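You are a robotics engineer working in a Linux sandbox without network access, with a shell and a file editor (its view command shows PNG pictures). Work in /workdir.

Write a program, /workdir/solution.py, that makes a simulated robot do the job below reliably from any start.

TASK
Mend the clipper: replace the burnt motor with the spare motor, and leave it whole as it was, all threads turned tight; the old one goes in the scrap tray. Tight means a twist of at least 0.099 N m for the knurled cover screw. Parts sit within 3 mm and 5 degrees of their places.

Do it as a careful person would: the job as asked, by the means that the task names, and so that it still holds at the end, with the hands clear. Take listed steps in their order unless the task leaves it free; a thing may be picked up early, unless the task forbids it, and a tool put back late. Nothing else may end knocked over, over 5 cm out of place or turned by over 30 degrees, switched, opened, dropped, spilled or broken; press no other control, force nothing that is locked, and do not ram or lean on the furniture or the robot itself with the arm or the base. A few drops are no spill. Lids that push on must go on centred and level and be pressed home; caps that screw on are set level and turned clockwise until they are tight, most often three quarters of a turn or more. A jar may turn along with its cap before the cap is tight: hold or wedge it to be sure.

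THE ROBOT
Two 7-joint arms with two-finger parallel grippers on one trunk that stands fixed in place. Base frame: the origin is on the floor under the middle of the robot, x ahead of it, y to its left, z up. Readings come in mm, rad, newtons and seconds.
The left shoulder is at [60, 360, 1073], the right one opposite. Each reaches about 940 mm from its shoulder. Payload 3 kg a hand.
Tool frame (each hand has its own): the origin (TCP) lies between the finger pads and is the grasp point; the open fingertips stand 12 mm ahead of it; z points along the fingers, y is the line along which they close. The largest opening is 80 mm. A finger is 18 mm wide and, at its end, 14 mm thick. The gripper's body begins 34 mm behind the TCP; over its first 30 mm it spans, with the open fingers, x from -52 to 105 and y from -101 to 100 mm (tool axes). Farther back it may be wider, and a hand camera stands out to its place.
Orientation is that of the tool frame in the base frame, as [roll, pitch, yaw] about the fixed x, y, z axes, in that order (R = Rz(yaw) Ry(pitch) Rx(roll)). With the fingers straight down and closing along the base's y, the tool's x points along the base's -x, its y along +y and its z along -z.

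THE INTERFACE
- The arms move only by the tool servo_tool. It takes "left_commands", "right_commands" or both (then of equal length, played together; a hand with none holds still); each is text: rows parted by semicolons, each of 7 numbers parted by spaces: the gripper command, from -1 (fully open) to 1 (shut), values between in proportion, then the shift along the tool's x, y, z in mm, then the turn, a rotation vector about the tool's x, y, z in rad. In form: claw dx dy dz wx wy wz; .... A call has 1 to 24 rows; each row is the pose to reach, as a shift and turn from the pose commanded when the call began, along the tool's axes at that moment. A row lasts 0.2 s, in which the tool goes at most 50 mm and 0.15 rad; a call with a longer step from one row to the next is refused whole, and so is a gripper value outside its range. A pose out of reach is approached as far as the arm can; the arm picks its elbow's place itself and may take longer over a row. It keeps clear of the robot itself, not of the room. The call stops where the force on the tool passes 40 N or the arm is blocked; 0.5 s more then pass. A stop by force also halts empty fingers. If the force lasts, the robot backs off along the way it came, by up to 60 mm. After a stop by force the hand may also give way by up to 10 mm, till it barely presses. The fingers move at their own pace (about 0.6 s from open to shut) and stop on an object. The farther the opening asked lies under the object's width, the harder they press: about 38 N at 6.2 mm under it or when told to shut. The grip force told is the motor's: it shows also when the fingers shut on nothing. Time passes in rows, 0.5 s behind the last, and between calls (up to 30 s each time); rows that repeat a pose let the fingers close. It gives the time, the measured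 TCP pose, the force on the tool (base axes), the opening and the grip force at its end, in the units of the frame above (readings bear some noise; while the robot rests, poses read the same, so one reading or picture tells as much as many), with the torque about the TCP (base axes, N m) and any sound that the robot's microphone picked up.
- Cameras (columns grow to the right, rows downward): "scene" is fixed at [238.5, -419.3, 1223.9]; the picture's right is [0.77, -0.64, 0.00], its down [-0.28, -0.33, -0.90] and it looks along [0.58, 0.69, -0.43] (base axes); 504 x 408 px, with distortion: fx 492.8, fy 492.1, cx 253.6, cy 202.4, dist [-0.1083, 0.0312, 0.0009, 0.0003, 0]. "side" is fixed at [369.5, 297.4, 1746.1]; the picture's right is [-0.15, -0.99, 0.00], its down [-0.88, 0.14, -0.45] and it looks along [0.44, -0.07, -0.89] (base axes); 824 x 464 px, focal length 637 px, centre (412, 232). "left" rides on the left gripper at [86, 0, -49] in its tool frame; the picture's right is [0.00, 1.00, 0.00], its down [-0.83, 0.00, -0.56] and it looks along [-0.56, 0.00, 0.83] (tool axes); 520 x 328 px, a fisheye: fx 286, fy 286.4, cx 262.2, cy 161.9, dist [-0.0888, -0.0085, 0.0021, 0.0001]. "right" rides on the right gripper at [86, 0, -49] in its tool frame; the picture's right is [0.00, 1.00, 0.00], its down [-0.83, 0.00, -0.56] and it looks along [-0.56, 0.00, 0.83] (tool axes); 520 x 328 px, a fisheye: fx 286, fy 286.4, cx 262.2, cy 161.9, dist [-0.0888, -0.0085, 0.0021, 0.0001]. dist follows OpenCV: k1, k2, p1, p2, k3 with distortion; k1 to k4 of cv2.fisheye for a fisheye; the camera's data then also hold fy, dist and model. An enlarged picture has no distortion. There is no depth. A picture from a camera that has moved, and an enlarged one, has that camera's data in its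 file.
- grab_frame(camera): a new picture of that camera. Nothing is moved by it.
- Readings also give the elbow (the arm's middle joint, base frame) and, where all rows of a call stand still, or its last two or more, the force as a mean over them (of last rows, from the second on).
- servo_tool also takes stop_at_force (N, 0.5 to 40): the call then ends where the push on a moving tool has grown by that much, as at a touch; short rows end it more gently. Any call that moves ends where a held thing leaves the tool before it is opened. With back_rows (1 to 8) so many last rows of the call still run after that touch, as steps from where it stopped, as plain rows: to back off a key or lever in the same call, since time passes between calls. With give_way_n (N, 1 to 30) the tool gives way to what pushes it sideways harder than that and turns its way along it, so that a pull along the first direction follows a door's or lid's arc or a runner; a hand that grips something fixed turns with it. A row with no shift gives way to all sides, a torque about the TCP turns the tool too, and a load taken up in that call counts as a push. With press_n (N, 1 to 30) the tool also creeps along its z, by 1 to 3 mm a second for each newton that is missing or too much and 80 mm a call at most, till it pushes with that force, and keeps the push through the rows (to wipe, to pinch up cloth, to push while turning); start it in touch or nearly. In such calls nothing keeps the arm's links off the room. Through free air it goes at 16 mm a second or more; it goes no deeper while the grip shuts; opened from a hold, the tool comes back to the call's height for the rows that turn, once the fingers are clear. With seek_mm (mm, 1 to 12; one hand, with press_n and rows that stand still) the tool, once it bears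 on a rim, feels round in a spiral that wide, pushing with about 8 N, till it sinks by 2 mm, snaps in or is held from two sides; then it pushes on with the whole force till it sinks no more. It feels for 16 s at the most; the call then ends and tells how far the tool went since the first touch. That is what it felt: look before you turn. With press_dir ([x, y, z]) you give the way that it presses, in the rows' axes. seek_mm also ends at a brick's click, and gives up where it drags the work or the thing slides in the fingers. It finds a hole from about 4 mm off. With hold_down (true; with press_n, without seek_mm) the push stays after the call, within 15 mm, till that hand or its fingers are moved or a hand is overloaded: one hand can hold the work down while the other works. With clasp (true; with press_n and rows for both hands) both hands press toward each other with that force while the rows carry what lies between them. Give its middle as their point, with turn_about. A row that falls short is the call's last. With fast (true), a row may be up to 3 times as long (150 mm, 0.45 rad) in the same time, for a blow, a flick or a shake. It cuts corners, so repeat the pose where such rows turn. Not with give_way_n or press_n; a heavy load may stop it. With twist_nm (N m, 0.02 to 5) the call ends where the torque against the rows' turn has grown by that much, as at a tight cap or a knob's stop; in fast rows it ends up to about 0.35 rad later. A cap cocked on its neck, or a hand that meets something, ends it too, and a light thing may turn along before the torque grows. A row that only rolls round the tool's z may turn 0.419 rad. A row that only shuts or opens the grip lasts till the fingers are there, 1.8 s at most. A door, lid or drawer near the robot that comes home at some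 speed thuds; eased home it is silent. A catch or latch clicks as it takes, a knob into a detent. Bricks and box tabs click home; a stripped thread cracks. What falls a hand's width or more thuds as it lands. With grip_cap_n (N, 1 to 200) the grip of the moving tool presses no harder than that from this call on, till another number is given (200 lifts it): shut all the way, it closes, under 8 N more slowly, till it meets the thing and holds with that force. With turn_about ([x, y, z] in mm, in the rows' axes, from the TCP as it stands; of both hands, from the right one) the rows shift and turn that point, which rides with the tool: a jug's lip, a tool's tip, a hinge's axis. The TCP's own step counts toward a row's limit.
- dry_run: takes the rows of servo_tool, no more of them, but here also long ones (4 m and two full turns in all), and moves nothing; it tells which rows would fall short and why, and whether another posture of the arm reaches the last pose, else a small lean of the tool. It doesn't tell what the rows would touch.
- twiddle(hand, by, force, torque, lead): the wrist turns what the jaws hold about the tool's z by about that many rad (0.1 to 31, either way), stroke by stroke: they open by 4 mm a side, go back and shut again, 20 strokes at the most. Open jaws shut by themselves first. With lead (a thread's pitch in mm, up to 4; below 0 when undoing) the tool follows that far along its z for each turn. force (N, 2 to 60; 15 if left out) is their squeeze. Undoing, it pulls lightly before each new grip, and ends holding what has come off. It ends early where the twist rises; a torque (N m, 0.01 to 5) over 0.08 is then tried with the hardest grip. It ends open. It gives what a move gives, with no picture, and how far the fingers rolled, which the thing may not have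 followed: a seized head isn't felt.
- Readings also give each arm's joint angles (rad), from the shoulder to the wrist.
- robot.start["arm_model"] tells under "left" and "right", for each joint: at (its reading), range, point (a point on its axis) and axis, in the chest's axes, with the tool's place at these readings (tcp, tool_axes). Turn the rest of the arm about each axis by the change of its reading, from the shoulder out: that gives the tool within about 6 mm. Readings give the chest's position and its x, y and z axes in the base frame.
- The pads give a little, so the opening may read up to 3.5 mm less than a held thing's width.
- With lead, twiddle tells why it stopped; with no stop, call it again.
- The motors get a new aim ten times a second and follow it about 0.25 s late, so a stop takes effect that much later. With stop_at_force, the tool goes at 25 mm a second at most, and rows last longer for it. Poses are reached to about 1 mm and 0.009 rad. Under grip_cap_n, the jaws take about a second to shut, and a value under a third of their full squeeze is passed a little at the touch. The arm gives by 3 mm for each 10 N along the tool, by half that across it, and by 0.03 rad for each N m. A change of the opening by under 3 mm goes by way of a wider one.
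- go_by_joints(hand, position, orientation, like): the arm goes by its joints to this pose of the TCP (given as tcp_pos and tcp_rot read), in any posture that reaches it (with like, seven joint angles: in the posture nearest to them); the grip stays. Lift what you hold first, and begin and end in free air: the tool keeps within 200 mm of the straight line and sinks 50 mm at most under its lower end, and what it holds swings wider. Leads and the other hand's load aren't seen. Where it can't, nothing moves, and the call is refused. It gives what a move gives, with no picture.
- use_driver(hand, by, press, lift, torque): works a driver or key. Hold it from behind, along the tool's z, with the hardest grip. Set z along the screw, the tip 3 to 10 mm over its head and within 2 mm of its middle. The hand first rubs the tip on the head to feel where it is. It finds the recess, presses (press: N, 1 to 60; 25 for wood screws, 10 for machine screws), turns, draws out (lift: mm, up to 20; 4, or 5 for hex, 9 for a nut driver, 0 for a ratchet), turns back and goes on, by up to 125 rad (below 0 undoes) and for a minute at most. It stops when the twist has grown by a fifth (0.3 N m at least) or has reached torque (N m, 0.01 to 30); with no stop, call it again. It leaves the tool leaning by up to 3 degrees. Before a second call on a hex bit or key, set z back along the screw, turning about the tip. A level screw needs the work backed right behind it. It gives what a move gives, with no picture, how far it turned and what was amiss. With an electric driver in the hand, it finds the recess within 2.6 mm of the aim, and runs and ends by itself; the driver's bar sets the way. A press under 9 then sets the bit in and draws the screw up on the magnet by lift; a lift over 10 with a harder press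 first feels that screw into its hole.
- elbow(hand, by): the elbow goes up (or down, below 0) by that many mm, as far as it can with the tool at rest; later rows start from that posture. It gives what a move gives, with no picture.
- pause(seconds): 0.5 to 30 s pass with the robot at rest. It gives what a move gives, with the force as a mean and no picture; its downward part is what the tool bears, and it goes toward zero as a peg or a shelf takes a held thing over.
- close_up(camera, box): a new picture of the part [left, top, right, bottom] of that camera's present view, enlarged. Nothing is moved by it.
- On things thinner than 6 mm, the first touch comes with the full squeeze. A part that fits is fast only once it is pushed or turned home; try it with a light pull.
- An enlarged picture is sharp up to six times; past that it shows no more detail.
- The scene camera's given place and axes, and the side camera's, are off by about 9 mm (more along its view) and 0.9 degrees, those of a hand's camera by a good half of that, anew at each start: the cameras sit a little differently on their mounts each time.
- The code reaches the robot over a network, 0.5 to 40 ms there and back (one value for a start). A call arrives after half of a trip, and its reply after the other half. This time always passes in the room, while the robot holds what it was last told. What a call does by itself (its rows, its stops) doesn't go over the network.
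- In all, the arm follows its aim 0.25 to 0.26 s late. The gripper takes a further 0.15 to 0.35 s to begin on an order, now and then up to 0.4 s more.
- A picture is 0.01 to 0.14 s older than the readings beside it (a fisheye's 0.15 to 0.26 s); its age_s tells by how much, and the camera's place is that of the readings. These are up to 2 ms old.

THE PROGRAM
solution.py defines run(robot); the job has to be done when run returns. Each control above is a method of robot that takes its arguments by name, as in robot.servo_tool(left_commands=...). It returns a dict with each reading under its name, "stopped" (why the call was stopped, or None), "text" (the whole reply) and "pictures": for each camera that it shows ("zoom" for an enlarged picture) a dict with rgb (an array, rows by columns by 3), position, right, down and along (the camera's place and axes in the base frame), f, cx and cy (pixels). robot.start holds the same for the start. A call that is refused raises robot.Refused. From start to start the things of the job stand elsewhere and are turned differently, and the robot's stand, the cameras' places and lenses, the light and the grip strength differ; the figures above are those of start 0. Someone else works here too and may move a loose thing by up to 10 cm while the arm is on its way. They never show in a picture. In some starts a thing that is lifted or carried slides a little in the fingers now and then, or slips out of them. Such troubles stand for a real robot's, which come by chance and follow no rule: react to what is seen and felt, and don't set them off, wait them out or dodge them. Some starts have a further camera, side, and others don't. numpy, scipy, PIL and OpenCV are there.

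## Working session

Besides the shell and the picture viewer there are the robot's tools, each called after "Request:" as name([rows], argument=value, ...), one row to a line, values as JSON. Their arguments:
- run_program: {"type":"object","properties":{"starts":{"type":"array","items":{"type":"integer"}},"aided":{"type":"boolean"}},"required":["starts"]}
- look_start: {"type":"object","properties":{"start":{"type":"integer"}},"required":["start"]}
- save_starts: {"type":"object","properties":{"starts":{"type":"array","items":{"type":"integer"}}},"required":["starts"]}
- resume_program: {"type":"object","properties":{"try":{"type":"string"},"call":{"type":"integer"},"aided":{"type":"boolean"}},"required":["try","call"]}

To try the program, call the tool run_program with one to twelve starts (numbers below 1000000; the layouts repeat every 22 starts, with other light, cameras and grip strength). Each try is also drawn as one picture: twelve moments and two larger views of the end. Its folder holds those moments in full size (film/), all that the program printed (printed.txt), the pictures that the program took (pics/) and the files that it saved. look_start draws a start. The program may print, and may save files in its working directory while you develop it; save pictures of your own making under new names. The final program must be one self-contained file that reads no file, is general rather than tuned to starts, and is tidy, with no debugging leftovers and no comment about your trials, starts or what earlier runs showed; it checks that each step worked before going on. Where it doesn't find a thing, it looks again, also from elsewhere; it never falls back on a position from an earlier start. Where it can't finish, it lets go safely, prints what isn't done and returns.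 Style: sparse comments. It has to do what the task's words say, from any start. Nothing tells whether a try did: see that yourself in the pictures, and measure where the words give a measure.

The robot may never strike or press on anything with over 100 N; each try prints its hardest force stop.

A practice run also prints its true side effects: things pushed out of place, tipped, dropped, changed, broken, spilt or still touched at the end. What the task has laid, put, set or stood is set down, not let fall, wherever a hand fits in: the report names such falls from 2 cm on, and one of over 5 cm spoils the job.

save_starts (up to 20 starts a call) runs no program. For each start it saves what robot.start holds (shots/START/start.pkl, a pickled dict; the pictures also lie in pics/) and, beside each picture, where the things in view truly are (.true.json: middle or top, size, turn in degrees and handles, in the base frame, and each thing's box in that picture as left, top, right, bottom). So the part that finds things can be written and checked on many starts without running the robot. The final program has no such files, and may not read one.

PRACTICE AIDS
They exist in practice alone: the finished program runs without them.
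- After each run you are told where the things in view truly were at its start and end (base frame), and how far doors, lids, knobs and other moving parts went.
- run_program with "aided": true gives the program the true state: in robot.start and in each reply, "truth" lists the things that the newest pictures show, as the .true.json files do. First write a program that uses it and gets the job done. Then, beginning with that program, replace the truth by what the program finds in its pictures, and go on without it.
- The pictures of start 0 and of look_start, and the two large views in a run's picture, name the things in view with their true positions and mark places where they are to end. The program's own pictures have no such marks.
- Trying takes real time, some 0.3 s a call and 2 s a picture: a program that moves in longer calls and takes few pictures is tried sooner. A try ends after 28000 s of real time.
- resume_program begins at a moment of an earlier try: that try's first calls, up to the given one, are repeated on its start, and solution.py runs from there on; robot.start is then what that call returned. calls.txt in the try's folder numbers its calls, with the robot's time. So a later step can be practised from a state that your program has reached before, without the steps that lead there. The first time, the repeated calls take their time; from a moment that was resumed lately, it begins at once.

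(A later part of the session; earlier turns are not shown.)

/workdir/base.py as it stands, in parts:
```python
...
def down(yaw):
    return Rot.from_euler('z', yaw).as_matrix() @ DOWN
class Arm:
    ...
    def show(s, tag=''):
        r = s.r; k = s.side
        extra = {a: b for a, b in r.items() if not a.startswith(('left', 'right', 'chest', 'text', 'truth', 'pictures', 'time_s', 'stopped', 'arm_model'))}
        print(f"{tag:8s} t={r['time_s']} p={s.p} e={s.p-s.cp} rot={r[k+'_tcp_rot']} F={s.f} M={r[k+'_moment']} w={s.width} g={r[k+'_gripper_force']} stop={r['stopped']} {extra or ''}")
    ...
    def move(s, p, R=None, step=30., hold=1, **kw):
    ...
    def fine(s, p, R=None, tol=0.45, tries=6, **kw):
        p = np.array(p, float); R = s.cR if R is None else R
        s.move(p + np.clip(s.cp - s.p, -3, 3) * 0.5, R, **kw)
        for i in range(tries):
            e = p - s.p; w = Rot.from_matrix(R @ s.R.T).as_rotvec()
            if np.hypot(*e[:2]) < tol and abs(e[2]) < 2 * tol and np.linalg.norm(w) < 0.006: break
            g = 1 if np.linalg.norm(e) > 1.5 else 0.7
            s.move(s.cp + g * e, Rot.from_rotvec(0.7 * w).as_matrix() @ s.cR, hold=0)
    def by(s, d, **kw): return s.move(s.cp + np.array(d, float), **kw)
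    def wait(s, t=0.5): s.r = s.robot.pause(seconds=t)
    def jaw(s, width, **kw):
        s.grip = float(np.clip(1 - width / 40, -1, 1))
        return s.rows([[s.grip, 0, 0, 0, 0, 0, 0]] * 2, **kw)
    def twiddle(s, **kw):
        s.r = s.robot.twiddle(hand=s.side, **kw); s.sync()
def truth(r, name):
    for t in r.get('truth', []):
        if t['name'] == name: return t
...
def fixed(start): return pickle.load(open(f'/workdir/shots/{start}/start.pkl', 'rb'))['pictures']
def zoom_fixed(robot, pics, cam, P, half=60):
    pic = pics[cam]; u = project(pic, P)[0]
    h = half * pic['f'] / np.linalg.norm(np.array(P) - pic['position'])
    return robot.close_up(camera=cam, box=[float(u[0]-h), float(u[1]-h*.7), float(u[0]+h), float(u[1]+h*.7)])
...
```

View /workdir/v/a.png

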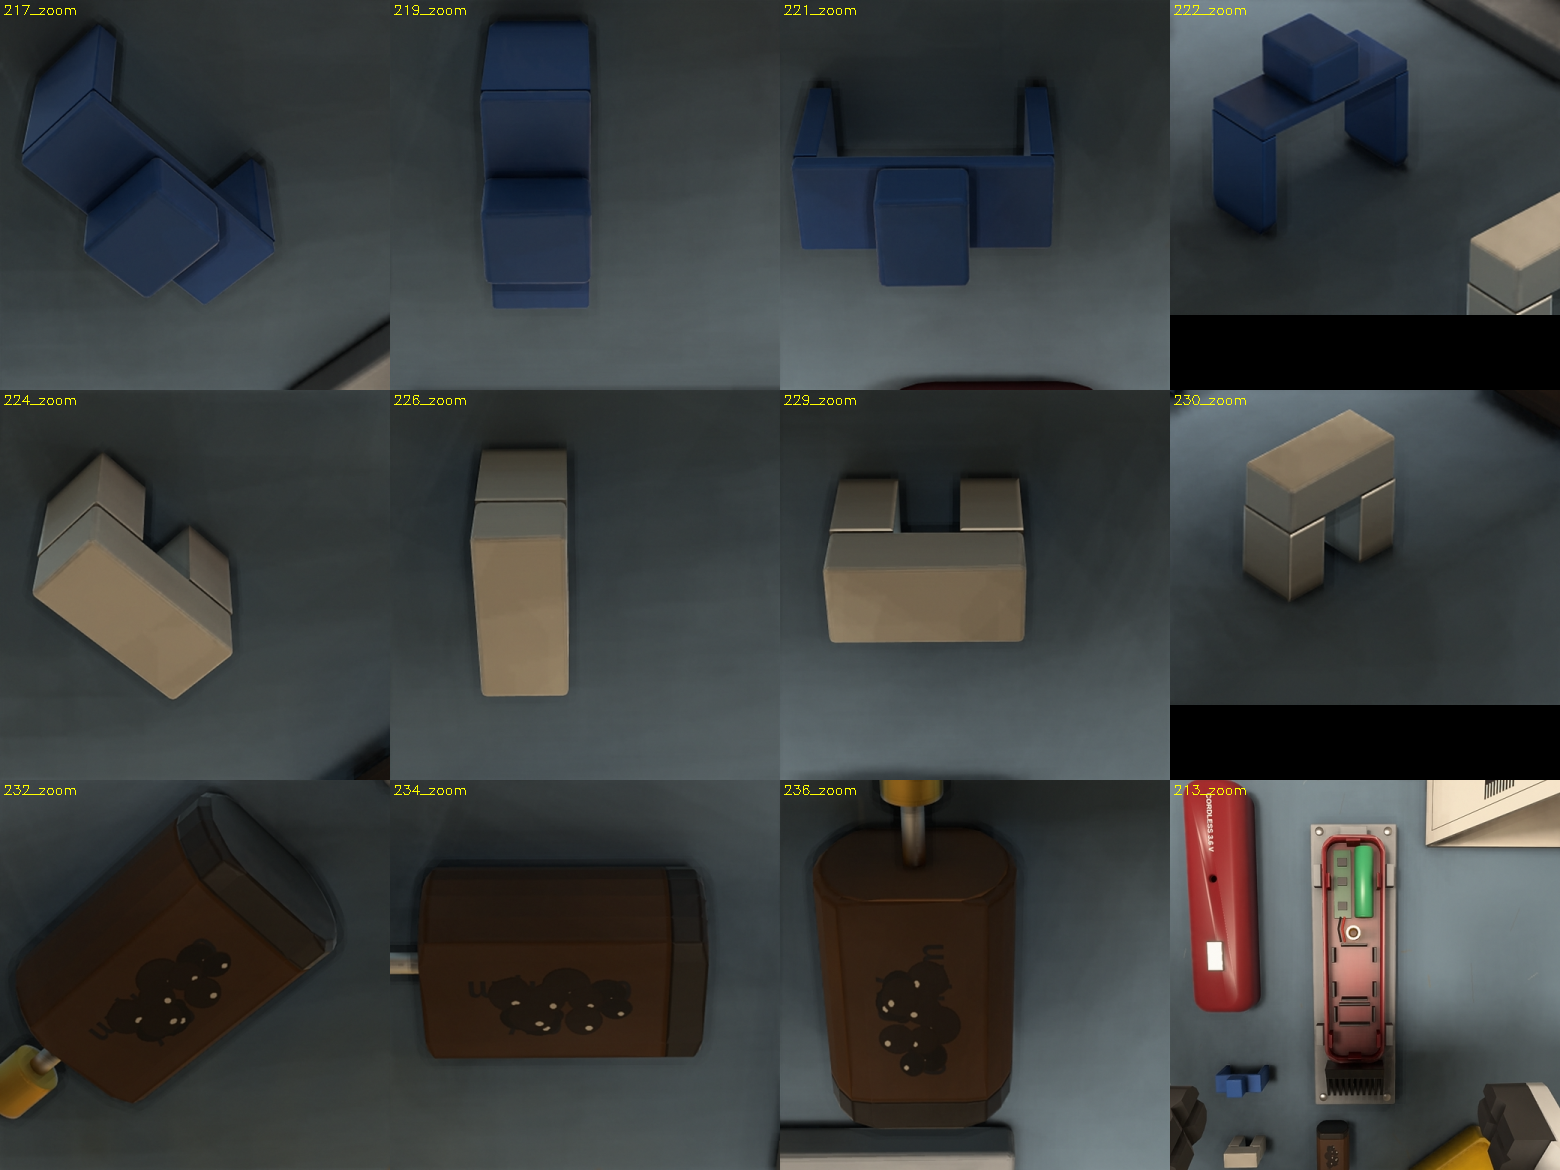

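```bash
cd /workdir; tail -1 runs/015_start0/calls.txt; cat > solution.py <<'EOF'
import sys, os
sys.path.insert(0, '/workdir')
from base import *
def run(robot):
    L = Arm(robot, 'left'); pics = fixed(0); L.grip = -1
    Y = np.pi/2
    def st(tag):
        print(f"{tag:8s} p={L.p} e={L.p-L.cp} F={L.r.get('left_mean force')} M={L.r['left_moment']} w={L.width} {(L.r['stopped'] or '')[:30]}", {k:v for k,v in L.r.items() if 'sound' in k or 'heard' in k} or '')
    def tr(*names):
        r = zoom_fixed(robot, pics, 'scene', [790,195,765], 70)
        for n in names + ('hair clipper body',):
            t = truth(r, n)
            if t: print('      ', *t.values())
    def grip(c, z, w):
        L.grip = 1 - (w + 12) / 40
        L.move([c[0], c[1], 830], down(Y)); L.fine([c[0], c[1], z+15], down(Y))
        L.fine([c[0], c[1], z], step=5); st('at')
        L.jaw(0); st('shut')
        L.by([0,0,830-z])
    def probe(c, z, offs):
        L.move([c[0], c[1], 830], down(Y))
        for o in offs:
            L.fine([c[0]+o[0], c[1]+o[1], z+11], down(Y))
            L.move([L.cp[0], L.cp[1], z-4], step=2, stop_at_force=3); st(f'{o}')
    grip([771, 58.5], 763.5, 27)
    probe([790.2, 205.6], 775.5, [(0,2.5), (0,1.5), (0,-1.5), (0,-2.5), (2,0), (0,0)])
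    L.jaw(38); L.by([0,0,50]); tr('burnt motor')
    grip([700, 58.3], 765, 26)
    probe([790.2, 172.6], 777, [(0,2.5), (0,1.5), (0,-1.5), (0,-2.5), (2,0), (0,0)])
    L.jaw(38); L.by([0,0,50]); tr('burnt motor', 'drive yoke')
    grip([700, 120], 767, 35)
    probe([790.2, 205.6], 779, [(0,3), (0,-3), (2,0), (0,0)])
    L.by([0,0,-2], hold=3); st('press'); print(L.r['text'][-200:])
    L.by([0,0,-1], hold=3); st('press')
    L.by([0,0,6], hold=4); st('pull')
    L.by([0,0,-3], hold=3); st('back')
    L.jaw(47); L.by([0,0,50]); tr('burnt motor', 'drive yoke', 'motor clamp')
EOF
```

```text
200 283.1 s close_up
```

Request:
resume_program(try="runs/015_start0", call=200, aided=true)

```text
start 0: the program ran to its end; ended at 435 s after 153 calls; force stops 0; side effects: none; picture: runs/016_start0/film.png
truly, at the start (base frame, mm): spare motor middle [762.0, -89.0, 752.0], turned 55.0 degrees; clipper cover middle [790.0, 220.0, 778.0], turned -90.0 degrees; knurled cover screw middle [790.0, 234.0, 790.0], turned -90.0 degrees; scrap tray top [876.0, 8.0, 746.0], turned 37.0 degrees; hair clipper body middle [790.0, 205.0, 768.0], turned -90.0 degrees
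truly, at the end (base frame, mm): spare motor middle [762.0, -89.0, 752.0], turned 55.0 degrees; drive yoke middle [790.0, 172.0, 766.0], turned -90.0 degrees; clipper cover middle [690.0, 259.0, 757.0], turned -90.0 degrees; motor clamp middle [790.0, 205.0, 770.0], turned -90.0 degrees; knurled cover screw middle [800.0, 380.0, 758.0], turned -64.0 degrees; burnt motor middle [789.0, 196.0, 764.0], turned -90.0 degrees; scrap tray top [876.0, 8.0, 746.0], turned 37.0 degrees; hair clipper body middle [790.0, 206.0, 768.0], turned -90.0 degrees; scrap tray middle [876.0, 8.0, 753.0], turned 37.0 degrees; leaflet middle [943.0, 512.0, 875.0], turned -90.0 degrees
e M=[-0.01, 0.02, -0.03] w=25.2 stopped in row 5 (left hand):  
(0, 1.5) p=[789.6 173.  777.6] e=[0. 0. 0.] F=None M=[0.02, 0.02, -0.01] w=25.2 stopped in row 7 (left hand):  
(0, -1.5) p=[790.3 171.4 782.5] e=[0. 0. 0.] F=None M=[0.01, -0.03, 0.01] w=25.2 stopped in row 5 (left hand):  
(0, -2.5) p=[790.8 169.9 782.3] e=[0. 0. 0.] F=None M=[0.0, 0.01, 0.03] w=25.2 stopped in row 5 (left hand):  
(2, 0)   p=[792.4 172.3 782.5] e=[0. 0. 0.] F=None M=[0.0, 0.0, -0.02] w=25.2 stopped in row 5 (left hand):  
(0, 0)   p=[790.2 172.7 777.4] e=[0. 0. 0.] F=None M=[-0.01, -0.04, 0.04] w=25.2 stopped in row 8 (left hand):  
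       burnt motor [790.0, 196.0, 764.0] [56.0, 27.0, 20.0] -91.0 0 [754.0, 774.0]
       drive yoke [790.0, 172.0, 766.0] [12.0, 26.0, 24.0] -90.0 0 [754.0, 778.0]
       hair clipper body [790.0, 206.0, 768.0] [199.0, 46.0, 36.0] -90.0 0 [750.0, 786.0]
at       p=[700.  119.6 766.6] e=[-0.2   0.75  0.3 ] F=None M=[-0.03, -0.03, 0.0] w=47.5  
shut     p=[699.9 119.6 766.4] e=[-0.3   0.75  0.1 ] F=[-0.14, 0.15, -0.26] M=[0.0, -0.02, -0.02] w=34.1  
(0, 3)   p=[790.  208.3 784.2] e=[0. 0. 0.] F=None M=[0.04, -0.02, -0.01] w=34.1 stopped in row 6 (left hand):  
(0, -3)  p=[792.1 202.7 784.1] e=[0. 0. 0.] F=None M=[0.01, 0.0, -0.03] w=34.1 stopped in row 5 (left hand):  
(2, 0)   p=[793.1 205.6 778.4] e=[0. 0. 0.] F=None M=[-0.05, -0.01, 0.03] w=34.1 stopped in row 9 (left hand):  
(0, 0)   p=[790.3 205.2 778.3] e=[0. 0. 0.] F=None M=[-0.06, -0.01, 0.04] w=34.1 stopped in row 8 (left hand):  {'heard': 'snap'}
press    p=[790.5 205.1 778.3] e=[ 0.2 -0.1  2. ] F=[-1.67, 0.34, 3.71] M=[-0.02, -0.02, 0.02] w=34.1  
elbow: [114.6, -326.7, 1396.1]
left joints allow a turn about the tool's z of: [5.76, -0.524]
chest position: [-0.1, 0.0, 1073.0]
chest axes: [[1.0, 0.0, 0.0001], [0.0, 1.0, 0.0], [-0.0001, 0.0, 1.0]]
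press    p=[790.4 205.1 778.3] e=[ 0.1 -0.1  3. ] F=[-0.45, -0.24, 4.6] M=[-0.05, -0.01, 0.02] w=34.1  
pull     p=[789.8 205.1 781.5] e=[-0.5 -0.1  0.2] F=[1.56, -0.18, -2.08] M=[-0.01, -0.06, 0.05] w=34.1  
back     p=[789.6 205.1 778.3] e=[-0.7 -0.1  0. ] F=[2.21, -1.83, -1.25] M=[-0.05, -0.05, 0.09] w=34.1  
       burnt motor [789.0, 196.0, 764.0] [56.0, 27.0, 20.0] -90.0 0 [754.0, 774.0]
       drive yoke [790.0, 172.0, 766.0] [12.0, 26.0, 24.0] -90.0 0 [754.0, 778.0]
       motor clamp [790.0, 205.0, 770.0] [14.0, 35.0, 32.0] -90.0 0 [754.0, 786.0]
       hair clipper body [790.0, 206.0, 768.0] [199.0, 46.0, 36.0] -90.0 0 [750.0, 786.0]
```

```bash
cd /workdir; head -14 runs/016_start0/printed.txt | cut -c1-110; tail -1 runs/016_start0/calls.txt
```

```text
at       p=[770.3  58.5 763.9] e=[-0.53  1.05  0.32] F=None M=[0.02, 0.05, 0.02] w=39.6  
shut     p=[770.3  58.5 763.8] e=[-0.53  1.05  0.22] F=[-0.03, 0.21, 0.07] M=[-0.01, -0.01, -0.02] w=25.6  
(0, 2.5) p=[790.7 208.4 781.7] e=[0. 0. 0.] F=None M=[-0.05, 0.0, 0.03] w=25.6 stopped in row 4 (left hand):  
(0, 1.5) p=[789.9 206.  775.6] e=[0. 0. 0.] F=None M=[0.03, 0.02, -0.02] w=25.6 stopped in row 8 (left hand): 
(0, -1.5) p=[789.8 205.  775.7] e=[0. 0. 0.] F=None M=[0.02, 0.02, 0.0] w=25.6 stopped in row 8 (left hand):  
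(0, -2.5) p=[791.  203.9 775.7] e=[0. 0. 0.] F=None M=[0.01, -0.04, -0.02] w=25.6 stopped in row 8 (left hand)
(2, 0)   p=[791.6 205.3 775.6] e=[0. 0. 0.] F=None M=[0.0, 0.0, 0.01] w=25.6 stopped in row 9 (left hand):  
(0, 0)   p=[790.6 205.7 775.7] e=[0. 0. 0.] F=None M=[0.02, 0.01, -0.01] w=25.6 stopped in row 8 (left hand): 
       burnt motor [791.0, 197.0, 764.0] [56.0, 27.0, 20.0] -90.0 0 [754.0, 774.0]
       hair clipper body [790.0, 206.0, 768.0] [199.0, 46.0, 36.0] -90.0 0 [750.0, 786.0]
at       p=[700.2  58.2 765.5] e=[ 0.43 -0.82  0.48] F=None M=[0.03, 0.03, -0.05] w=37.4  
shut     p=[700.2  58.1 765.5] e=[ 0.43 -0.92  0.48] F=[0.06, -0.09, 0.04] M=[0.02, 0.01, 0.01] w=25.2  
(0, 2.5) p=[791.3 175.1 782.2] e=[0. 0. 0.] F=None M=[-0.01, 0.02, -0.03] w=25.2 stopped in row 5 (left hand):
(0, 1.5) p=[789.6 173.  777.6] e=[0. 0. 0.] F=None M=[0.02, 0.02, -0.01] w=25.2 stopped in row 7 (left hand): 
353 435.2 s close_up
```

```bash
cd /workdir
cat > solution.py <<'EOF'
import sys, os
sys.path.insert(0, '/workdir')
from base import *
def run(robot):
    L = Arm(robot, 'left'); pics = fixed(0); L.grip = -1
    Y = np.pi/2
    def st(tag):
        print(f"{tag:8s} p={L.p} e={L.p-L.cp} F={L.r.get('left_mean force')} M={L.r['left_moment']} w={L.width} g={L.r['left_gripper_force']} {(L.r['stopped'] or '')[:130]}", {k:v for k,v in L.r.items() if 'sound' in k or 'heard' in k} or '')
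    def tr(*names):
        r = zoom_fixed(robot, pics, 'scene', [790,225,775], 70)
        for n in names + ('hair clipper body',):
            t = truth(r, n)
            if t: print('      ', *t.values())
    def grip(c, z, w, Y=Y):
        L.grip = 1 - (w + 12) / 40
        L.move([c[0], c[1], 830], down(Y)); L.fine([c[0], c[1], z+15], down(Y))
        L.fine([c[0], c[1], z], step=5); st('at')
        L.jaw(0); st('shut')
        L.by([0,0,830-z])
    def probe(c, z, offs, h=11, Y=Y):
        L.move([c[0], c[1], 830], down(Y))
        for o in offs:
            L.fine([c[0]+o[0], c[1]+o[1], z+h], down(Y), tries=2)
            L.move([L.cp[0], L.cp[1], z-4], step=2, stop_at_force=3); st(f'{o}')
    grip([690.3, 259.5], 760.6, 46)
    probe([790, 220.4], 781.3, [(0,3), (0,-3), (0,1.5), (2,0), (0,0)], 14)
    L.jaw(60); L.by([0,0,50]); tr('clipper cover')
    L.move([790,234,850], down(0))
    grip([800, 380], 772.5, 16, 0)
    A, B = np.radians([-20, 100])
    L.move([790,234,850], down(B))
    probe([790, 234.4], 808.5, [(0,3), (0,-2), (0,1), (0,0)], 10, B)
    tr('knurled cover screw')
    lead = 0.7; w = (B - A); t0 = time.time(); n = 5
    for k in range(15):
        dz = lead / 3
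        rows = [[.7,0,0,0,0,0,0]] + [[.7,0,0,dz*i/n,0,0,w*i/n] for i in range(1,n+1)]
        rows += [[.4,0,0,dz,0,0,w]] + [[.4,0,0,dz,0,0,w*(1-i/n)] for i in range(1,n+1)]
        L.rows(rows)
        if k % 3 == 2: st('stroke'); tr('knurled cover screw')
    L.grip = .4
EOF
```

```text
(no output)
```

Request:
resume_program(try="runs/016_start0", call=353, aided=true)

```text
start 0: the program ran to its end; ended at 565 s after 88 calls; force stops 0; side effects: none; picture: runs/017_start0/film.png
truly, at the start (base frame, mm): spare motor middle [762.0, -89.0, 752.0], turned 55.0 degrees; clipper cover middle [790.0, 220.0, 778.0], turned -90.0 degrees; knurled cover screw middle [790.0, 234.0, 790.0], turned -90.0 degrees; scrap tray top [876.0, 8.0, 746.0], turned 37.0 degrees; hair clipper body middle [790.0, 205.0, 768.0], turned -90.0 degrees
truly, at the end (base frame, mm): spare motor middle [762.0, -89.0, 752.0], turned 55.0 degrees; drive yoke middle [789.0, 172.0, 766.0], turned -90.0 degrees; clipper cover middle [789.0, 220.0, 778.0], turned -90.0 degrees; motor clamp middle [790.0, 205.0, 770.0], turned -90.0 degrees; knurled cover screw middle [790.0, 234.0, 791.0], turned 37.0 degrees; burnt motor middle [790.0, 196.0, 764.0], turned -90.0 degrees; scrap tray top [876.0, 8.0, 746.0], turned 37.0 degrees; hair clipper body middle [790.0, 206.0, 768.0], turned -90.0 degrees; scrap tray middle [876.0, 8.0, 753.0], turned 37.0 degrees; leaflet middle [943.0, 512.0, 875.0], turned -90.0 degrees
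1 -0.36  0.89] F=[0.07, 0.08, -0.02] M=[0.01, 0.03, 0.01] w=14.6 g=38.0  
(0, 3)   p=[791.2 237.3 815.4] e=[0. 0. 0.] F=None M=[-0.06, -0.01, 0.03] w=15.0 g=38.3 stopped in row 4 (left hand): the force on the tool changed by as much as was asked; the commanded pose now lies on the row's line 
(0, -2)  p=[789.5 233.1 809.8] e=[0. 0. 0.] F=None M=[-0.1, 0.02, 0.01] w=15.0 g=37.5 stopped in row 8 (left hand): the force on the tool changed by as much as was asked; the commanded pose now lies on the row's line 
(0, 1)   p=[790.5 233.8 809.8] e=[0. 0. 0.] F=None M=[0.01, 0.0, -0.01] w=15.0 g=38.7 stopped in row 8 (left hand): the force on the tool changed by as much as was asked; the commanded pose now lies on the row's line 
(0, 0)   p=[790.5 233.3 809.8] e=[0. 0. 0.] F=None M=[0.01, 0.0, 0.0] w=15.0 g=37.4 stopped in row 7 (left hand): the force on the tool changed by as much as was asked; the commanded pose now lies on the row's line 
       knurled cover screw [790.0, 233.0, 795.0] [16.0, 16.0, 21.0] 41.0 0 [784.0, 805.0]
       hair clipper body [790.0, 204.0, 768.0] [199.0, 46.0, 36.0] -90.0 0 [750.0, 786.0]
stroke   p=[789.5 234.5 809.9] e=[-1.   1.2  0.8] F=None M=[-0.01, 0.05, -0.02] w=24.0 g=0.0  
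       knurled cover screw [790.0, 234.0, 794.0] [16.0, 16.0, 21.0] 40.0 0 [783.0, 804.0]
       hair clipper body [790.0, 205.0, 768.0] [199.0, 46.0, 36.0] -90.0 0 [750.0, 786.0]
stroke   p=[789.4 233.5 807.7] e=[-1.1  0.2 -0.7] F=None M=[0.04, 0.0, -0.01] w=24.0 g=0.1  
       knurled cover screw [790.0, 232.0, 793.0] [16.0, 16.0, 21.0] 39.0 0 [783.0, 804.0]
       hair clipper body [790.0, 204.0, 768.0] [199.0, 46.0, 36.0] -90.0 0 [750.0, 786.0]
stroke   p=[789.  233.5 808.1] e=[-1.5  0.2  0.4] F=None M=[-0.03, 0.02, 0.01] w=24.1 g=0.1  
       knurled cover screw [790.0, 234.0, 793.0] [16.0, 16.0, 21.0] 38.0 0 [782.0, 803.0]
       hair clipper body [790.0, 206.0, 768.0] [199.0, 46.0, 36.0] -90.0 0 [750.0, 786.0]
stroke   p=[789.6 233.7 807.1] e=[-0.9  0.4  0.1] F=None M=[0.05, -0.02, -0.04] w=24.1 g=0.1  
       knurled cover screw [790.0, 233.0, 792.0] [16.0, 16.0, 21.0] 37.0 0 [781.0, 802.0]
       hair clipper body [790.0, 204.0, 768.0] [199.0, 46.0, 36.0] -90.0 0 [750.0, 786.0]
stroke   p=[789.5 234.1 806.7] e=[-0.99  0.8   0.4 ] F=None M=[-0.01, 0.0, -0.02] w=24.2 g=0.0  
       knurled cover screw [790.0, 234.0, 791.0] [16.0, 16.0, 21.0] 37.0 0 [781.0, 802.0]
       hair clipper body [790.0, 206.0, 768.0] [199.0, 46.0, 36.0] -90.0 0 [750.0, 786.0]
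```

```bash
cd /workdir; head -9 runs/017_start0/printed.txt | cut -c1-100; tail -1 runs/017_start0/calls.txt; cat > solution.py <<'EOF'
import sys, os
sys.path.insert(0, '/workdir')
from base import *
def run(robot):
    L = Arm(robot, 'left'); pics = fixed(0); L.grip = .4
    def st(tag):
        print(f"{tag:8s} p={L.p} yaw={L.r['left_tcp_rot'][2]} M={L.r['left_moment']} w={L.width} g={L.r['left_gripper_force']} {(L.r['stopped'] or '')[:130]}", L.r.get('heard', ''))
    def mz(n=4):
        m = []
        for i in range(n): L.wait(); m.append(L.r['left_moment'][2])
        return np.round([np.mean(m), np.std(m)], 3)
    def tr(*names):
        r = zoom_fixed(robot, pics, 'scene', [790,225,775], 70)
        for n in names:
            t = truth(r, n)
            if t: print('      ', *t.values())
    print(mz(6))
    w = np.radians(120)
    for k in range(5):
        L.rows([[.7,0,0,0,0,0,0]]); st('shut')
        y0 = L.r['left_tcp_rot'][2]
        L.rows([[.7,0,0,0,0,0,w*i/14] for i in range(1,15)], twist_nm=0.06); st('turn')
        L.grip = .7
        if L.r['stopped']: break
        L.rows([[.4,0,0,0,0,0,0]] + [[.4,0,0,0,0,0,-w*i/5] for i in range(1,6)])
    print(mz()); tr('knurled cover screw')
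    for i in range(8):
        L.rows([[.7,0,0,0,0,0,.04]]); st('step'); m = mz(); print(m)
        if abs(m[0]) > 0.17: break
    tr('knurled cover screw', 'hair clipper body')
EOF
```

```text
at       p=[690.5 259.4 760.4] e=[ 0.3  -0.51 -0.65] F=None M=[-0.01, 0.02, 0.02] w=58.1 g=0.0  
shut     p=[690.4 259.5 760.1] e=[ 0.2  -0.41 -0.95] F=[-0.05, -0.04, 0.1] M=[-0.04, -0.03, 0.01] w=
(0, 3)   p=[789.9 222.4 786.5] e=[0. 0. 0.] F=None M=[-0.04, 0.0, -0.02] w=45.3 g=37.6 stopped in ro
(0, -3)  p=[790.3 217.2 791.7] e=[0. 0. 0.] F=None M=[-0.04, -0.02, 0.01] w=45.3 g=38.4 stopped in r
(0, 1.5) p=[790.8 221.7 786. ] e=[0. 0. 0.] F=None M=[-0.13, 0.0, -0.01] w=45.3 g=38.2 stopped in ro
(2, 0)   p=[791.1 219.7 784.5] e=[0. 0. 0.] F=None M=[-0.01, -0.01, 0.01] w=45.3 g=38.5 stopped in r
(0, 0)   p=[790.8 220.5 780.9] e=[0. 0. 0.] F=None M=[0.01, -0.02, -0.04] w=45.3 g=37.6 stopped in r
       clipper cover [791.0, 220.0, 778.0] [170.0, 46.0, 30.0] -90.0 0 [763.0, 792.0]
       hair clipper body [790.0, 205.0, 768.0] [199.0, 46.0, 36.0] -90.0 0 [750.0, 786.0]
441 565.3 s close_up
```

Request:
resume_program(try="runs/017_start0", call=441, aided=true)

```text
start 0: the program ran to its end; ended at 636 s after 63 calls; force stops 0; side effects: clipper screw is still touched; picture: runs/018_start0/film.png
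truly, at the start (base frame, mm): spare motor middle [762.0, -89.0, 752.0], turned 55.0 degrees; clipper cover middle [790.0, 220.0, 778.0], turned -90.0 degrees; knurled cover screw middle [790.0, 234.0, 790.0], turned -90.0 degrees; scrap tray top [876.0, 8.0, 746.0], turned 37.0 degrees; hair clipper body middle [790.0, 205.0, 768.0], turned -90.0 degrees
truly, at the end (base frame, mm): spare motor middle [762.0, -89.0, 752.0], turned 55.0 degrees; drive yoke middle [789.0, 170.0, 767.0], turned -90.0 degrees; clipper cover middle [789.0, 219.0, 778.0], turned -90.0 degrees; motor clamp middle [789.0, 204.0, 770.0], turned -90.0 degrees; knurled cover screw middle [789.0, 233.0, 791.0], turned 24.0 degrees; burnt motor middle [789.0, 195.0, 765.0], turned -90.0 degrees; scrap tray top [876.0, 8.0, 746.0], turned 37.0 degrees; hair clipper body middle [789.0, 204.0, 769.0], turned -90.0 degrees; scrap tray middle [876.0, 8.0, 753.0], turned 37.0 degrees; leaflet middle [943.0, 512.0, 875.0], turned -90.0 degrees
[-0.01  0.02]
shut     p=[789.3 234.  807.3] yaw=-1.401 M=[-0.01, -0.01, -0.03] w=14.6 g=15.2  
turn     p=[789.1 232.7 807.2] yaw=2.789 M=[0.09, 0.0, -0.02] w=14.7 g=15.5  
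shut     p=[789.2 232.6 807.5] yaw=-1.401 M=[0.01, 0.03, -0.03] w=14.8 g=18.6  
turn     p=[788.9 232.9 807.3] yaw=2.789 M=[0.03, 0.05, 0.0] w=14.8 g=18.6  
shut     p=[789.1 232.7 807.9] yaw=-1.401 M=[0.03, 0.02, 0.03] w=14.7 g=17.9  
turn     p=[789.7 233.2 807.2] yaw=2.787 M=[0.1, -0.04, 0.02] w=14.7 g=18.0  
shut     p=[788.9 234.3 807.8] yaw=-1.398 M=[0.01, -0.04, 0.0] w=14.8 g=18.3  
turn     p=[788.7 233.  808.2] yaw=-1.669 M=[-0.02, -0.01, -0.01] w=14.8 g=18.2 stopped in row 3 (left hand): the torque grew by the amount asked; the commanded pose is now the measured one 
[-0.01  0.03]
       knurled cover screw [789.0, 232.0, 791.0] [16.0, 16.0, 21.0] 28.0 1 [780.0, 802.0]
step     p=[788.9 233.4 808.1] yaw=-1.702 M=[-0.01, -0.04, 0.08] w=14.8 g=18.4  
[0.02 0.02]
step     p=[789.2 233.1 808. ] yaw=-1.742 M=[0.0, 0.02, 0.1] w=14.8 g=18.1  
[0.03 0.02]
step     p=[789.1 233.5 808.5] yaw=-1.787 M=[0.01, -0.05, 0.09] w=14.8 g=18.6  
[0.03 0.02]
step     p=[788.6 233.8 808.3] yaw=-1.824 M=[0.02, -0.04, 0.08] w=14.6 g=18.0  
[0.04 0.01]
step     p=[788.7 233.4 808.3] yaw=-1.862 M=[0.0, -0.11, 0.07] w=14.6 g=18.1  
[0.04 0.02]
step     p=[788.9 233.1 808.1] yaw=-1.901 M=[0.02, -0.04, 0.05] w=14.7 g=18.1  
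[0.02 0.01]
step     p=[789.3 233.4 808. ] yaw=-1.939 M=[0.03, -0.07, 0.06] w=14.6 g=17.5  
[0.03 0.01]
step     p=[788.5 233.5 808.3] yaw=-1.983 M=[-0.02, -0.14, 0.06] w=14.7 g=17.6  
[0.04 0.01]
       knurled cover screw [789.0, 233.0, 791.0] [16.0, 16.0, 21.0] 24.0 2 [780.0, 802.0]
       hair clipper body [789.0, 204.0, 769.0] [199.0, 46.0, 36.0] -90.0 2 [750.0, 788.0]
```

```bash
cd /workdir
cat > solution.py <<'EOF'
import sys, os
sys.path.insert(0, '/workdir')
from base import *
def run(robot):
    L = Arm(robot, 'left'); pics = fixed(0); L.grip = .4
    def st(tag):
        print(f"{tag:8s} p={L.p} yaw={L.r['left_tcp_rot'][2]} F={L.f} M={L.r['left_moment']} w={L.width} g={L.r['left_gripper_force']} {(L.r['stopped'] or '')[:130]}", L.r.get('heard', ''))
    def tr(*names):
        r = zoom_fixed(robot, pics, 'scene', [790,225,775], 70)
        for n in names:
            t = truth(r, n)
            if t: print('      ', *t.values())
    L.jaw(24); tr('knurled cover screw', 'hair clipper body')
    L.fine([789.5, 233.5, 804.5], down(1.6))
    L.jaw(0); st('shut')
    for i in range(5):
        L.rows([[1,0,0,0,0,0,.05],[1,0,0,0,0,0,.1]]); st('step'); tr('knurled cover screw')
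    L.rows([[1,0,0,0,0,0,.05*i] for i in range(1,9)], twist_nm=0.14); st('twist'); tr('knurled cover screw')
    L.jaw(24); L.fine([789.5, 233.5, 804.5], down(1.6))
    t = time.time()
    L.twiddle(by=1.0, force=30, torque=0.15, lead=0.7); L.show('tw'); tr('knurled cover screw', 'hair clipper body'); print(time.time()-t)
    L.twiddle(by=1.0, force=30, torque=0.25, lead=0.7); L.show('tw'); tr('knurled cover screw', 'hair clipper body')
EOF
```

```text
(no output)
```

Request:
resume_program(try="runs/018_start0", call=504, aided=true)

```text
start 0: the program ran to its end; ended at 674 s after 27 calls; force stops 0; side effects: none; picture: runs/019_start0/film.png
truly, at the start (base frame, mm): spare motor middle [762.0, -89.0, 752.0], turned 55.0 degrees; clipper cover middle [790.0, 220.0, 778.0], turned -90.0 degrees; knurled cover screw middle [790.0, 234.0, 790.0], turned -90.0 degrees; scrap tray top [876.0, 8.0, 746.0], turned 37.0 degrees; hair clipper body middle [790.0, 205.0, 768.0], turned -90.0 degrees
truly, at the end (base frame, mm): spare motor middle [762.0, -89.0, 752.0], turned 55.0 degrees; clipper cover middle [790.0, 218.0, 778.0], turned -90.0 degrees; knurled cover screw middle [790.0, 232.0, 790.0], turned 7.0 degrees; scrap tray top [876.0, 8.0, 746.0], turned 37.0 degrees; hair clipper body middle [790.0, 204.0, 768.0], turned -90.0 degrees; scrap tray middle [876.0, 8.0, 753.0], turned 37.0 degrees; leaflet middle [943.0, 512.0, 875.0], turned -90.0 degrees
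       knurled cover screw [790.0, 232.0, 790.0] [16.0, 16.0, 21.0] 25.0 0 [780.0, 801.0]
       hair clipper body [790.0, 204.0, 768.0] [199.0, 46.0, 36.0] -90.0 0 [750.0, 786.0]
shut     p=[789.2 232.7 804. ] yaw=-1.541 F=[0.7 0.1 0.6] M=[0.04, 0.05, 0.03] w=14.9 g=37.8  
step     p=[789.2 232.3 804.5] yaw=-1.639 F=[ 1.9  0.8 -1.2] M=[0.1, -0.11, 0.03] w=14.9 g=38.4  
       knurled cover screw [789.0, 232.0, 791.0] [16.0, 16.0, 21.0] 20.0 0 [780.0, 802.0]
step     p=[789.2 233.2 804.9] yaw=-1.74 F=[ 1.6  0.1 -0.6] M=[-0.01, -0.02, 0.05] w=14.5 g=38.3  
       knurled cover screw [789.0, 232.0, 791.0] [16.0, 16.0, 21.0] 19.0 1 [781.0, 802.0]
step     p=[789.7 233.  804.8] yaw=-1.838 F=[ 0.4  0.8 -0.3] M=[-0.05, 0.01, 0.11] w=14.5 g=38.1  
       knurled cover screw [790.0, 232.0, 791.0] [16.0, 16.0, 21.0] 18.0 1 [781.0, 802.0]
step     p=[789.8 233.3 805. ] yaw=-1.937 F=[0.  0.5 0.3] M=[0.05, -0.02, 0.11] w=14.5 g=38.2  
       knurled cover screw [790.0, 232.0, 791.0] [16.0, 16.0, 21.0] 13.0 1 [781.0, 802.0]
step     p=[789.9 233.  804.6] yaw=-2.037 F=[1.4 1.2 0.2] M=[-0.07, 0.01, 0.05] w=14.5 g=37.9  
       knurled cover screw [790.0, 232.0, 791.0] [16.0, 16.0, 21.0] 10.0 1 [780.0, 801.0]
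twist    p=[790.1 232.7 804.2] yaw=-2.04 F=[ 0.5  0.3 -0.1] M=[0.03, 0.01, -0.07] w=14.5 g=38.5 stopped in row 2 (left hand): the torque grew by the amount asked; the commanded pose is now the measured one 
       knurled cover screw [790.0, 232.0, 790.0] [16.0, 16.0, 21.0] 9.0 0 [780.0, 801.0]
tw       t=665.4 p=[789.9 233.1 805.8] e=[0. 0. 0.] rot=[-3.142, 0.002, -1.747] F=[-0.8 -0.1  0.1] M=[0.0, 0.01, 0.02] w=24.7 g=0.0 stop=the twist at the wrist rose to the torque asked for {'fingers rolled': 0.035, 'strokes': 2}
       knurled cover screw [790.0, 232.0, 790.0] [16.0, 16.0, 21.0] 9.0 0 [780.0, 801.0]
       hair clipper body [790.0, 204.0, 768.0] [199.0, 46.0, 36.0] -90.0 0 [750.0, 786.0]
18.166774034500122
tw       t=673.6 p=[791.1 232.7 805.7] e=[0. 0. 0.] rot=[-3.141, 0.005, -2.744] F=[-0.3 -0.3 -0.2] M=[0.01, -0.02, -0.01] w=24.1 g=0.0 stop=None {'fingers rolled': 0.995, 'strokes': 1}
       knurled cover screw [790.0, 232.0, 790.0] [16.0, 16.0, 21.0] 7.0 0 [780.0, 801.0]
       hair clipper body [790.0, 204.0, 768.0] [199.0, 46.0, 36.0] -90.0 0 [750.0, 786.0]
```

```bash
cd /workdir
cat > vis.py <<'EOF'
import cv2
import numpy as np
from scipy.spatial import ConvexHull
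from scipy.spatial.transform import Rotation

Z = np.array([0., 0., 1.])


def rot(v):
    return Rotation.from_rotvec(v).as_matrix()


def frame(p=(0, 0, 0), R=None):
    T = np.eye(4)
    T[:3, 3] = p
    if R is not None:
        T[:3, :3] = R
    return T


def flat(x, y, z, yaw):
    return frame((x, y, z), rot(Z * yaw))


def moved(T, pts):
    return np.asarray(pts, float) @ T[:3, :3].T + T[:3, 3]


def box(x, y, z):
    return np.array([(a, b, c) for a in x for b in y for c in z], float)


def turned(profile, n=24):
    """Points of a body of revolution about z; the profile lists (radius, z)."""
    a = np.arange(n) * 2 * np.pi / n
    return np.vstack([np.c_[r * np.cos(a), r * np.sin(a), np.full(n, z)] for r, z in profile])


def rounded(hx, hy, r, levels, n=6):
    """Points of a box with round upright corners; levels lists (inset, z)."""
    pts = []
    for k, (sx, sy) in enumerate(((1, 1), (-1, 1), (-1, -1), (1, -1))):
        for a in (k + np.arange(n + 1) / n) * np.pi / 2:
            pts += [(sx * (hx - r) + (r - d) * np.cos(a), sy * (hy - r) + (r - d) * np.sin(a), z) for d, z in levels]
    return np.array(pts)


class Solid:
    """A convex piece with points along its edges. weight 0: it only hides other pieces."""

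    def __init__(self, pts, colour=None, weight=1.0, step=1.5):
        hull = ConvexHull(pts)
        self.pts, self.colour = pts[hull.vertices], colour
        self.planes = np.unique(hull.equations.round(5), axis=0)
        rows = []
        for i, (tri, near) in enumerate(zip(hull.simplices, hull.neighbors)):
            for k, j in enumerate(near):
                n1, n2 = hull.equations[i, :3], hull.equations[j, :3]
                if i < j and n1 @ n2 < 0.99999 and weight:
                    a, b = pts[np.delete(tri, k)]
                    size = np.linalg.norm(b - a)
                    n = max(1, round(size / step))
                    rows += [[*(a + (b - a) * (m + 0.5) / n), *((b - a) / size), *n1, *n2, weight * size / n / step]
                             for m in range(n)]
        self.edges = np.array(rows).reshape(-1, 13)

    def hides(self, pts, eye):
        d0 = pts @ self.planes[:, :3].T + self.planes[:, 3]
        slope = self.planes[:, :3] @ eye + self.planes[:, 3] - d0
        t = -d0 / np.where(np.abs(slope) < 1e-9, 1e-9, slope)
        enter = np.where(slope < 0, t, 0).max(1)
        leave = np.where(slope > 0, t, 1).min(1)
        return (leave - np.maximum(enter, 0)) * np.linalg.norm(eye - pts, axis=1) > 0.4


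def visible_edges(solids, T, eye, others=()):
    """Points, tangents and weights of the outline and creases seen from eye, in the model's frame."""
    e = moved(np.linalg.inv(T), eye)
    out = []
    for s in solids:
        E = s.edges
        f1, f2 = (((e - E[:, :3]) * E[:, k:k + 3]).sum(1) > 0 for k in (6, 9))
        crease = f1 & f2 & ((E[:, 6:9] * E[:, 9:12]).sum(1) < 0.8)
        E = np.c_[E[:, :6], E[:, 12] * np.where(crease, 0.4, 1)][(f1 != f2) | crease]
        for o in solids:
            if o is not s and len(E):
                E = E[~o.hides(E[:, :3], e)]
        out.append(E)
    E = np.vstack(out)
    for group, pose in others:
        back = np.linalg.inv(pose)
        for o in group:
            E = E[~o.hides(moved(back @ T, E[:, :3]), moved(back, eye))]
    return E[:, :3], E[:, 3:6], E[:, 6]


class View:
    """A picture with its camera. mount is the shared correction of the camera's given place."""

    def __init__(self, pic, mount=None):
        self.pic, self.mount = pic, np.zeros(6) if mount is None else mount
        self.rgb = np.asarray(pic['rgb'])
        self.given = frame(pic['position'], np.array([pic['right'], pic['down'], pic['along']], float).T)
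        self.log = np.log(self.rgb.astype(np.float32) + 12)
        self._slopes = {}

    @property
    def T(self):
        return self.given @ frame(self.mount[:3], rot(self.mount[3:] / 100))

    @property
    def eye(self):
        return self.T[:3, 3]

    def project(self, pts):
        pic, T = self.pic, self.T
        X = (np.asarray(pts, float) - T[:3, 3]) @ T[:3, :3]
        x = X[..., :2] / np.maximum(X[..., 2:], 1e-3)
        if pic.get('model'):
            k, r = pic['dist'], np.maximum(np.linalg.norm(x, axis=-1, keepdims=True), 1e-9)
            if pic['model'] == 'fisheye':
                t = np.arctan(r)
                x = x * t * np.polyval([*k[3::-1], 1], t * t) / r
            else:
                x = x * np.polyval([k[1], k[0], 1], np.minimum(r * r, 1))
        return x * [pic['f'], pic.get('fy', pic['f'])] + [pic['cx'] - 0.5, pic['cy'] - 0.5]

    def inside(self, uv, margin=2):
        h, w = self.rgb.shape[:2]
        return ((uv > margin) & (uv < [w - 1 - margin, h - 1 - margin])).all(-1)

    def scale(self, p):
        return self.pic['f'] / np.linalg.norm(p - self.eye)

    def slopes(self, blur):
        if blur not in self._slopes:
            im = cv2.GaussianBlur(self.log, (0, 0), blur)
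            grey = im.mean(2, keepdims=True)
            im = np.dstack([grey, 1.5 * (im[..., :1] - im[..., 2:]), 1.5 * (im[..., 1:2] - grey)])
            self._slopes[blur] = [cv2.Sobel(im, cv2.CV_32F, *d, ksize=3, scale=blur * 2.5 / 8) for d in ((1, 0), (0, 1))]
        return self._slopes[blur]

    def strength(self, uv, normal, blur=1.3):
        """How plainly an edge with that normal shows at each pixel, 0 to 1."""
        u, v = (np.ascontiguousarray(uv[..., k], np.float32) for k in (0, 1))
        gx, gy = (cv2.remap(g, u, v, cv2.INTER_LINEAR) for g in self.slopes(blur))
        nx, ny = normal[..., :1], normal[..., 1:]
        across, along = ((gx * nx + gy * ny) ** 2).sum(-1), ((gy * nx - gx * ny) ** 2).sum(-1)
        e = np.sqrt(np.maximum(across - 2 * along, 0))
        return e / (e + 0.15)

    def contour(self, solids, T, others=()):
        P, t, w = visible_edges(solids, T, self.eye, others)
        uv = self.project(moved(T, P))
        d = self.project(moved(T, P + t)) - uv
        size = np.linalg.norm(d, axis=1) + 1e-9
        keep = self.inside(uv, 4)
        w = w * np.minimum(size / self.scale(T[:3, 3]), 1)
        return P[keep], uv[keep], (np.c_[-d[:, 1], d[:, 0]] / size[:, None])[keep], w[keep]


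def fit(items, n, prior=None, reach=(2.0, 1.2, 0.7, 0.4, 0.25)):
    """Pulls model edges onto picture edges. items(x) lists (view, solids, pose, others) for n parameters x.
    Returns x and the share of the edges that the pictures bear out."""
    x = np.zeros(n)
    stiff = 1 / np.square(np.full(n, 30.0) if prior is None else np.asarray(prior, float))
    score = 0
    for sigma in reach:
        found = []
        for view, solids, T, others in items(x):
            P, uv, normal, w = view.contour(solids, T, others)
            px = view.scale(T[:3, 3])
            s = np.linspace(-3, 3, 37) * max(sigma * px, 1.5)
            e = view.strength(uv[:, None] + normal[:, None] * s[:, None], normal[:, None]) if len(P) else np.zeros((0, 37))
            found.append((P, uv, normal / px, w, s / px, e))

        def offsets(x):
            return np.concatenate([((v.project(moved(T, P)) - uv) * normal).sum(1)
                                   for (v, _, T, _), (P, uv, normal, *_) in zip(items(x), found)])

        w = np.concatenate([f[3] for f in found])
        if len(w) < 8:
            return x, 0.0
        e = np.vstack([f[5] for f in found])
        s = np.vstack([np.broadcast_to(f[4], f[5].shape) for f in found])
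        J = np.array([offsets(x + d * 0.05) for d in np.eye(n)]).T / 0.05
        peak = np.pad((e[:, 1:-1] >= e[:, :-2]) & (e[:, 1:-1] > e[:, 2:]), ((0, 0), (1, 1)))
        bend = np.minimum(np.roll(e, 1, 1) + np.roll(e, -1, 1) - 2 * e, -1e-6)
        s = s + (s[:, 1:2] - s[:, :1]) * np.clip(0.5 * (np.roll(e, 1, 1) - np.roll(e, -1, 1)) / bend, -0.5, 0.5)
        dx = np.zeros(n)
        for _ in range(6):
            like = peak * e ** 2 * np.exp(-0.5 * ((s - (J @ dx)[:, None]) / sigma) ** 2)
            total = like.sum(1) + 1e-9
            trust = w * total / (total + 0.1) / max(sigma, 0.5) ** 2
            dx = np.linalg.solve(J.T @ (J * trust[:, None]) + np.diag(stiff),
                                 J.T @ (trust * (like * s).sum(1) / total) - stiff * x)
        x = x + dx
        support = (peak * np.minimum(e / 0.45, 1) * np.exp(-0.5 * ((s - (J @ dx)[:, None]) / 0.45) ** 2)).max(1)
        score = float(w @ support / w.sum())
    items(x)
    return x, score
EOF
cat > dev.py <<'EOF'
import json, glob, cv2, numpy as np
np.set_printoptions(precision=2, suppress=True, linewidth=150)
def loadpic(f):
    f = f[:-4] if f.endswith('.png') else f
    pic = json.load(open(f + '.json')); pic['rgb'] = cv2.imread(f + '.png')[:, :, ::-1].copy(); return pic
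def draw(items, gain=1.6):
    ims = {}
    for view, solids, T, others in items:
        if id(view) not in ims: ims[id(view)] = np.clip(255 * (view.rgb[:, :, ::-1] / 255.) ** (1 / gain), 0, 255).astype(np.uint8).copy()
        im = ims[id(view)]
        P, uv, n, w = view.contour(solids, T, others)
        for u, k in zip(uv, w):
            cv2.circle(im, (int(u[0] * 16), int(u[1] * 16)), 14, (0, 255, 0) if k > 0.5 else (255, 255, 0), -1, cv2.LINE_AA, 4)
    return list(ims.values())
def sheet(ims, cols=3, w=520, out='/workdir/v/a.png'):
    ims = [cv2.resize(i, (w, int(w * i.shape[0] / i.shape[1])), interpolation=cv2.INTER_AREA) for i in ims]
    rows = []
    for i in range(0, len(ims), cols):
        r = ims[i:i + cols]; c = np.zeros((max(x.shape[0] for x in r), w * cols, 3), np.uint8)
        for j, x in enumerate(r): c[:x.shape[0], j * w:(j + 1) * w] = x
        rows.append(c)
    cv2.imwrite(out, np.vstack(rows))
EOF
cat > /tmp/m1.py <<'EOF'
import sys; sys.path.insert(0,'/workdir')
from vis import *; from dev import *
mount=np.zeros(6)
A=[View(loadpic(f'runs/011_start0/pics/{n:03d}_zoom'),mount) for n in (95,97,100,102,104,107,109)]
B=[View(loadpic(f'runs/015_start0/pics/{n:03d}_zoom'),mount) for n in (217,219,221)]
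C=[View(loadpic(f'runs/015_start0/pics/{n:03d}_zoom'),mount) for n in (224,226,229)]
# hand-picked first guess: yoke top centre in the 7 views
uv=[(214,222),(145,275),(228,348),(226,338),(170,323),(160,228),(214,183)]
from scipy.optimize import least_squares
def res(x):
    mount[:]=x[:6]
    return np.r_[np.concatenate([v.project(x[6:9])-u for v,u in zip(A,uv)])/2, x[:3]/5, x[3:6]/1]
r=least_squares(res,np.r_[np.zeros(6),791,172,778]); print(r.x, r.fun)
m0=r.x[:6].copy()
YOKE=[Solid(box((-6,6),(-13,13),(15,24)))]+[Solid(box((-6,6),(s*4.5,s*13),(0,15))) for s in (1,-1)]
CLAMP=[Solid(box((-7,7),(-17.5,17.5),(20.5,23.5))),Solid(box((-7,7),(-6,6),(23.5,31.5)))]+[Solid(box((-7,7),(s*14.5,s*17.5),(0,20.5))) for s in (1,-1)]
h=-np.pi/2
def items(x):
    mount[:]=m0+x[:6]
    P=lambda b,k: flat(b[0]+x[k],b[1]+x[k+1],b[2]+x[k+2],h+x[k+3]/50)
    return [(v,YOKE[:1],P((*r.x[6:8],r.x[8]-24),6),()) for v in A]+[(v,CLAMP[:2],P((r.x[6],205,754),10),()) for v in A]+[(v,CLAMP,P((700,120,742),14),()) for v in B]+[(v,YOKE,P((700,58,742),18),()) for v in C]
x,s=fit(items,22,reach=(3,2,2,1.2,.7,.4,.25,.25)); print(mount,x[6:].reshape(-1,4),s)
np.save('/tmp/mount0.npy',mount)
ims=draw(items(x)); sheet([ims[i] for i in (1,3,4,7,9,10)],3,480)
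EOF
python3 /tmp/m1.py
```

```text
[  7.43   2.11  -2.59   0.4   -0.41  -0.41 790.74 169.78 776.45] [ 1.91 -4.28 -0.71  3.44 -0.64 -3.85 -1.5   0.18 -0.13  0.28 -0.64  4.14  1.67  0.    1.49  0.42 -0.52  0.4  -0.41 -0.41]
[ 4.94  1.32  5.34 -0.73  1.01  0.74] [[ 0.35  0.98  3.67 -0.02]
 [-0.05 -1.    2.23  0.17]
 [ 0.73 -0.89  1.82  0.18]
 [-0.01 -0.93  2.08  0.27]] 0.8807548917254978
```

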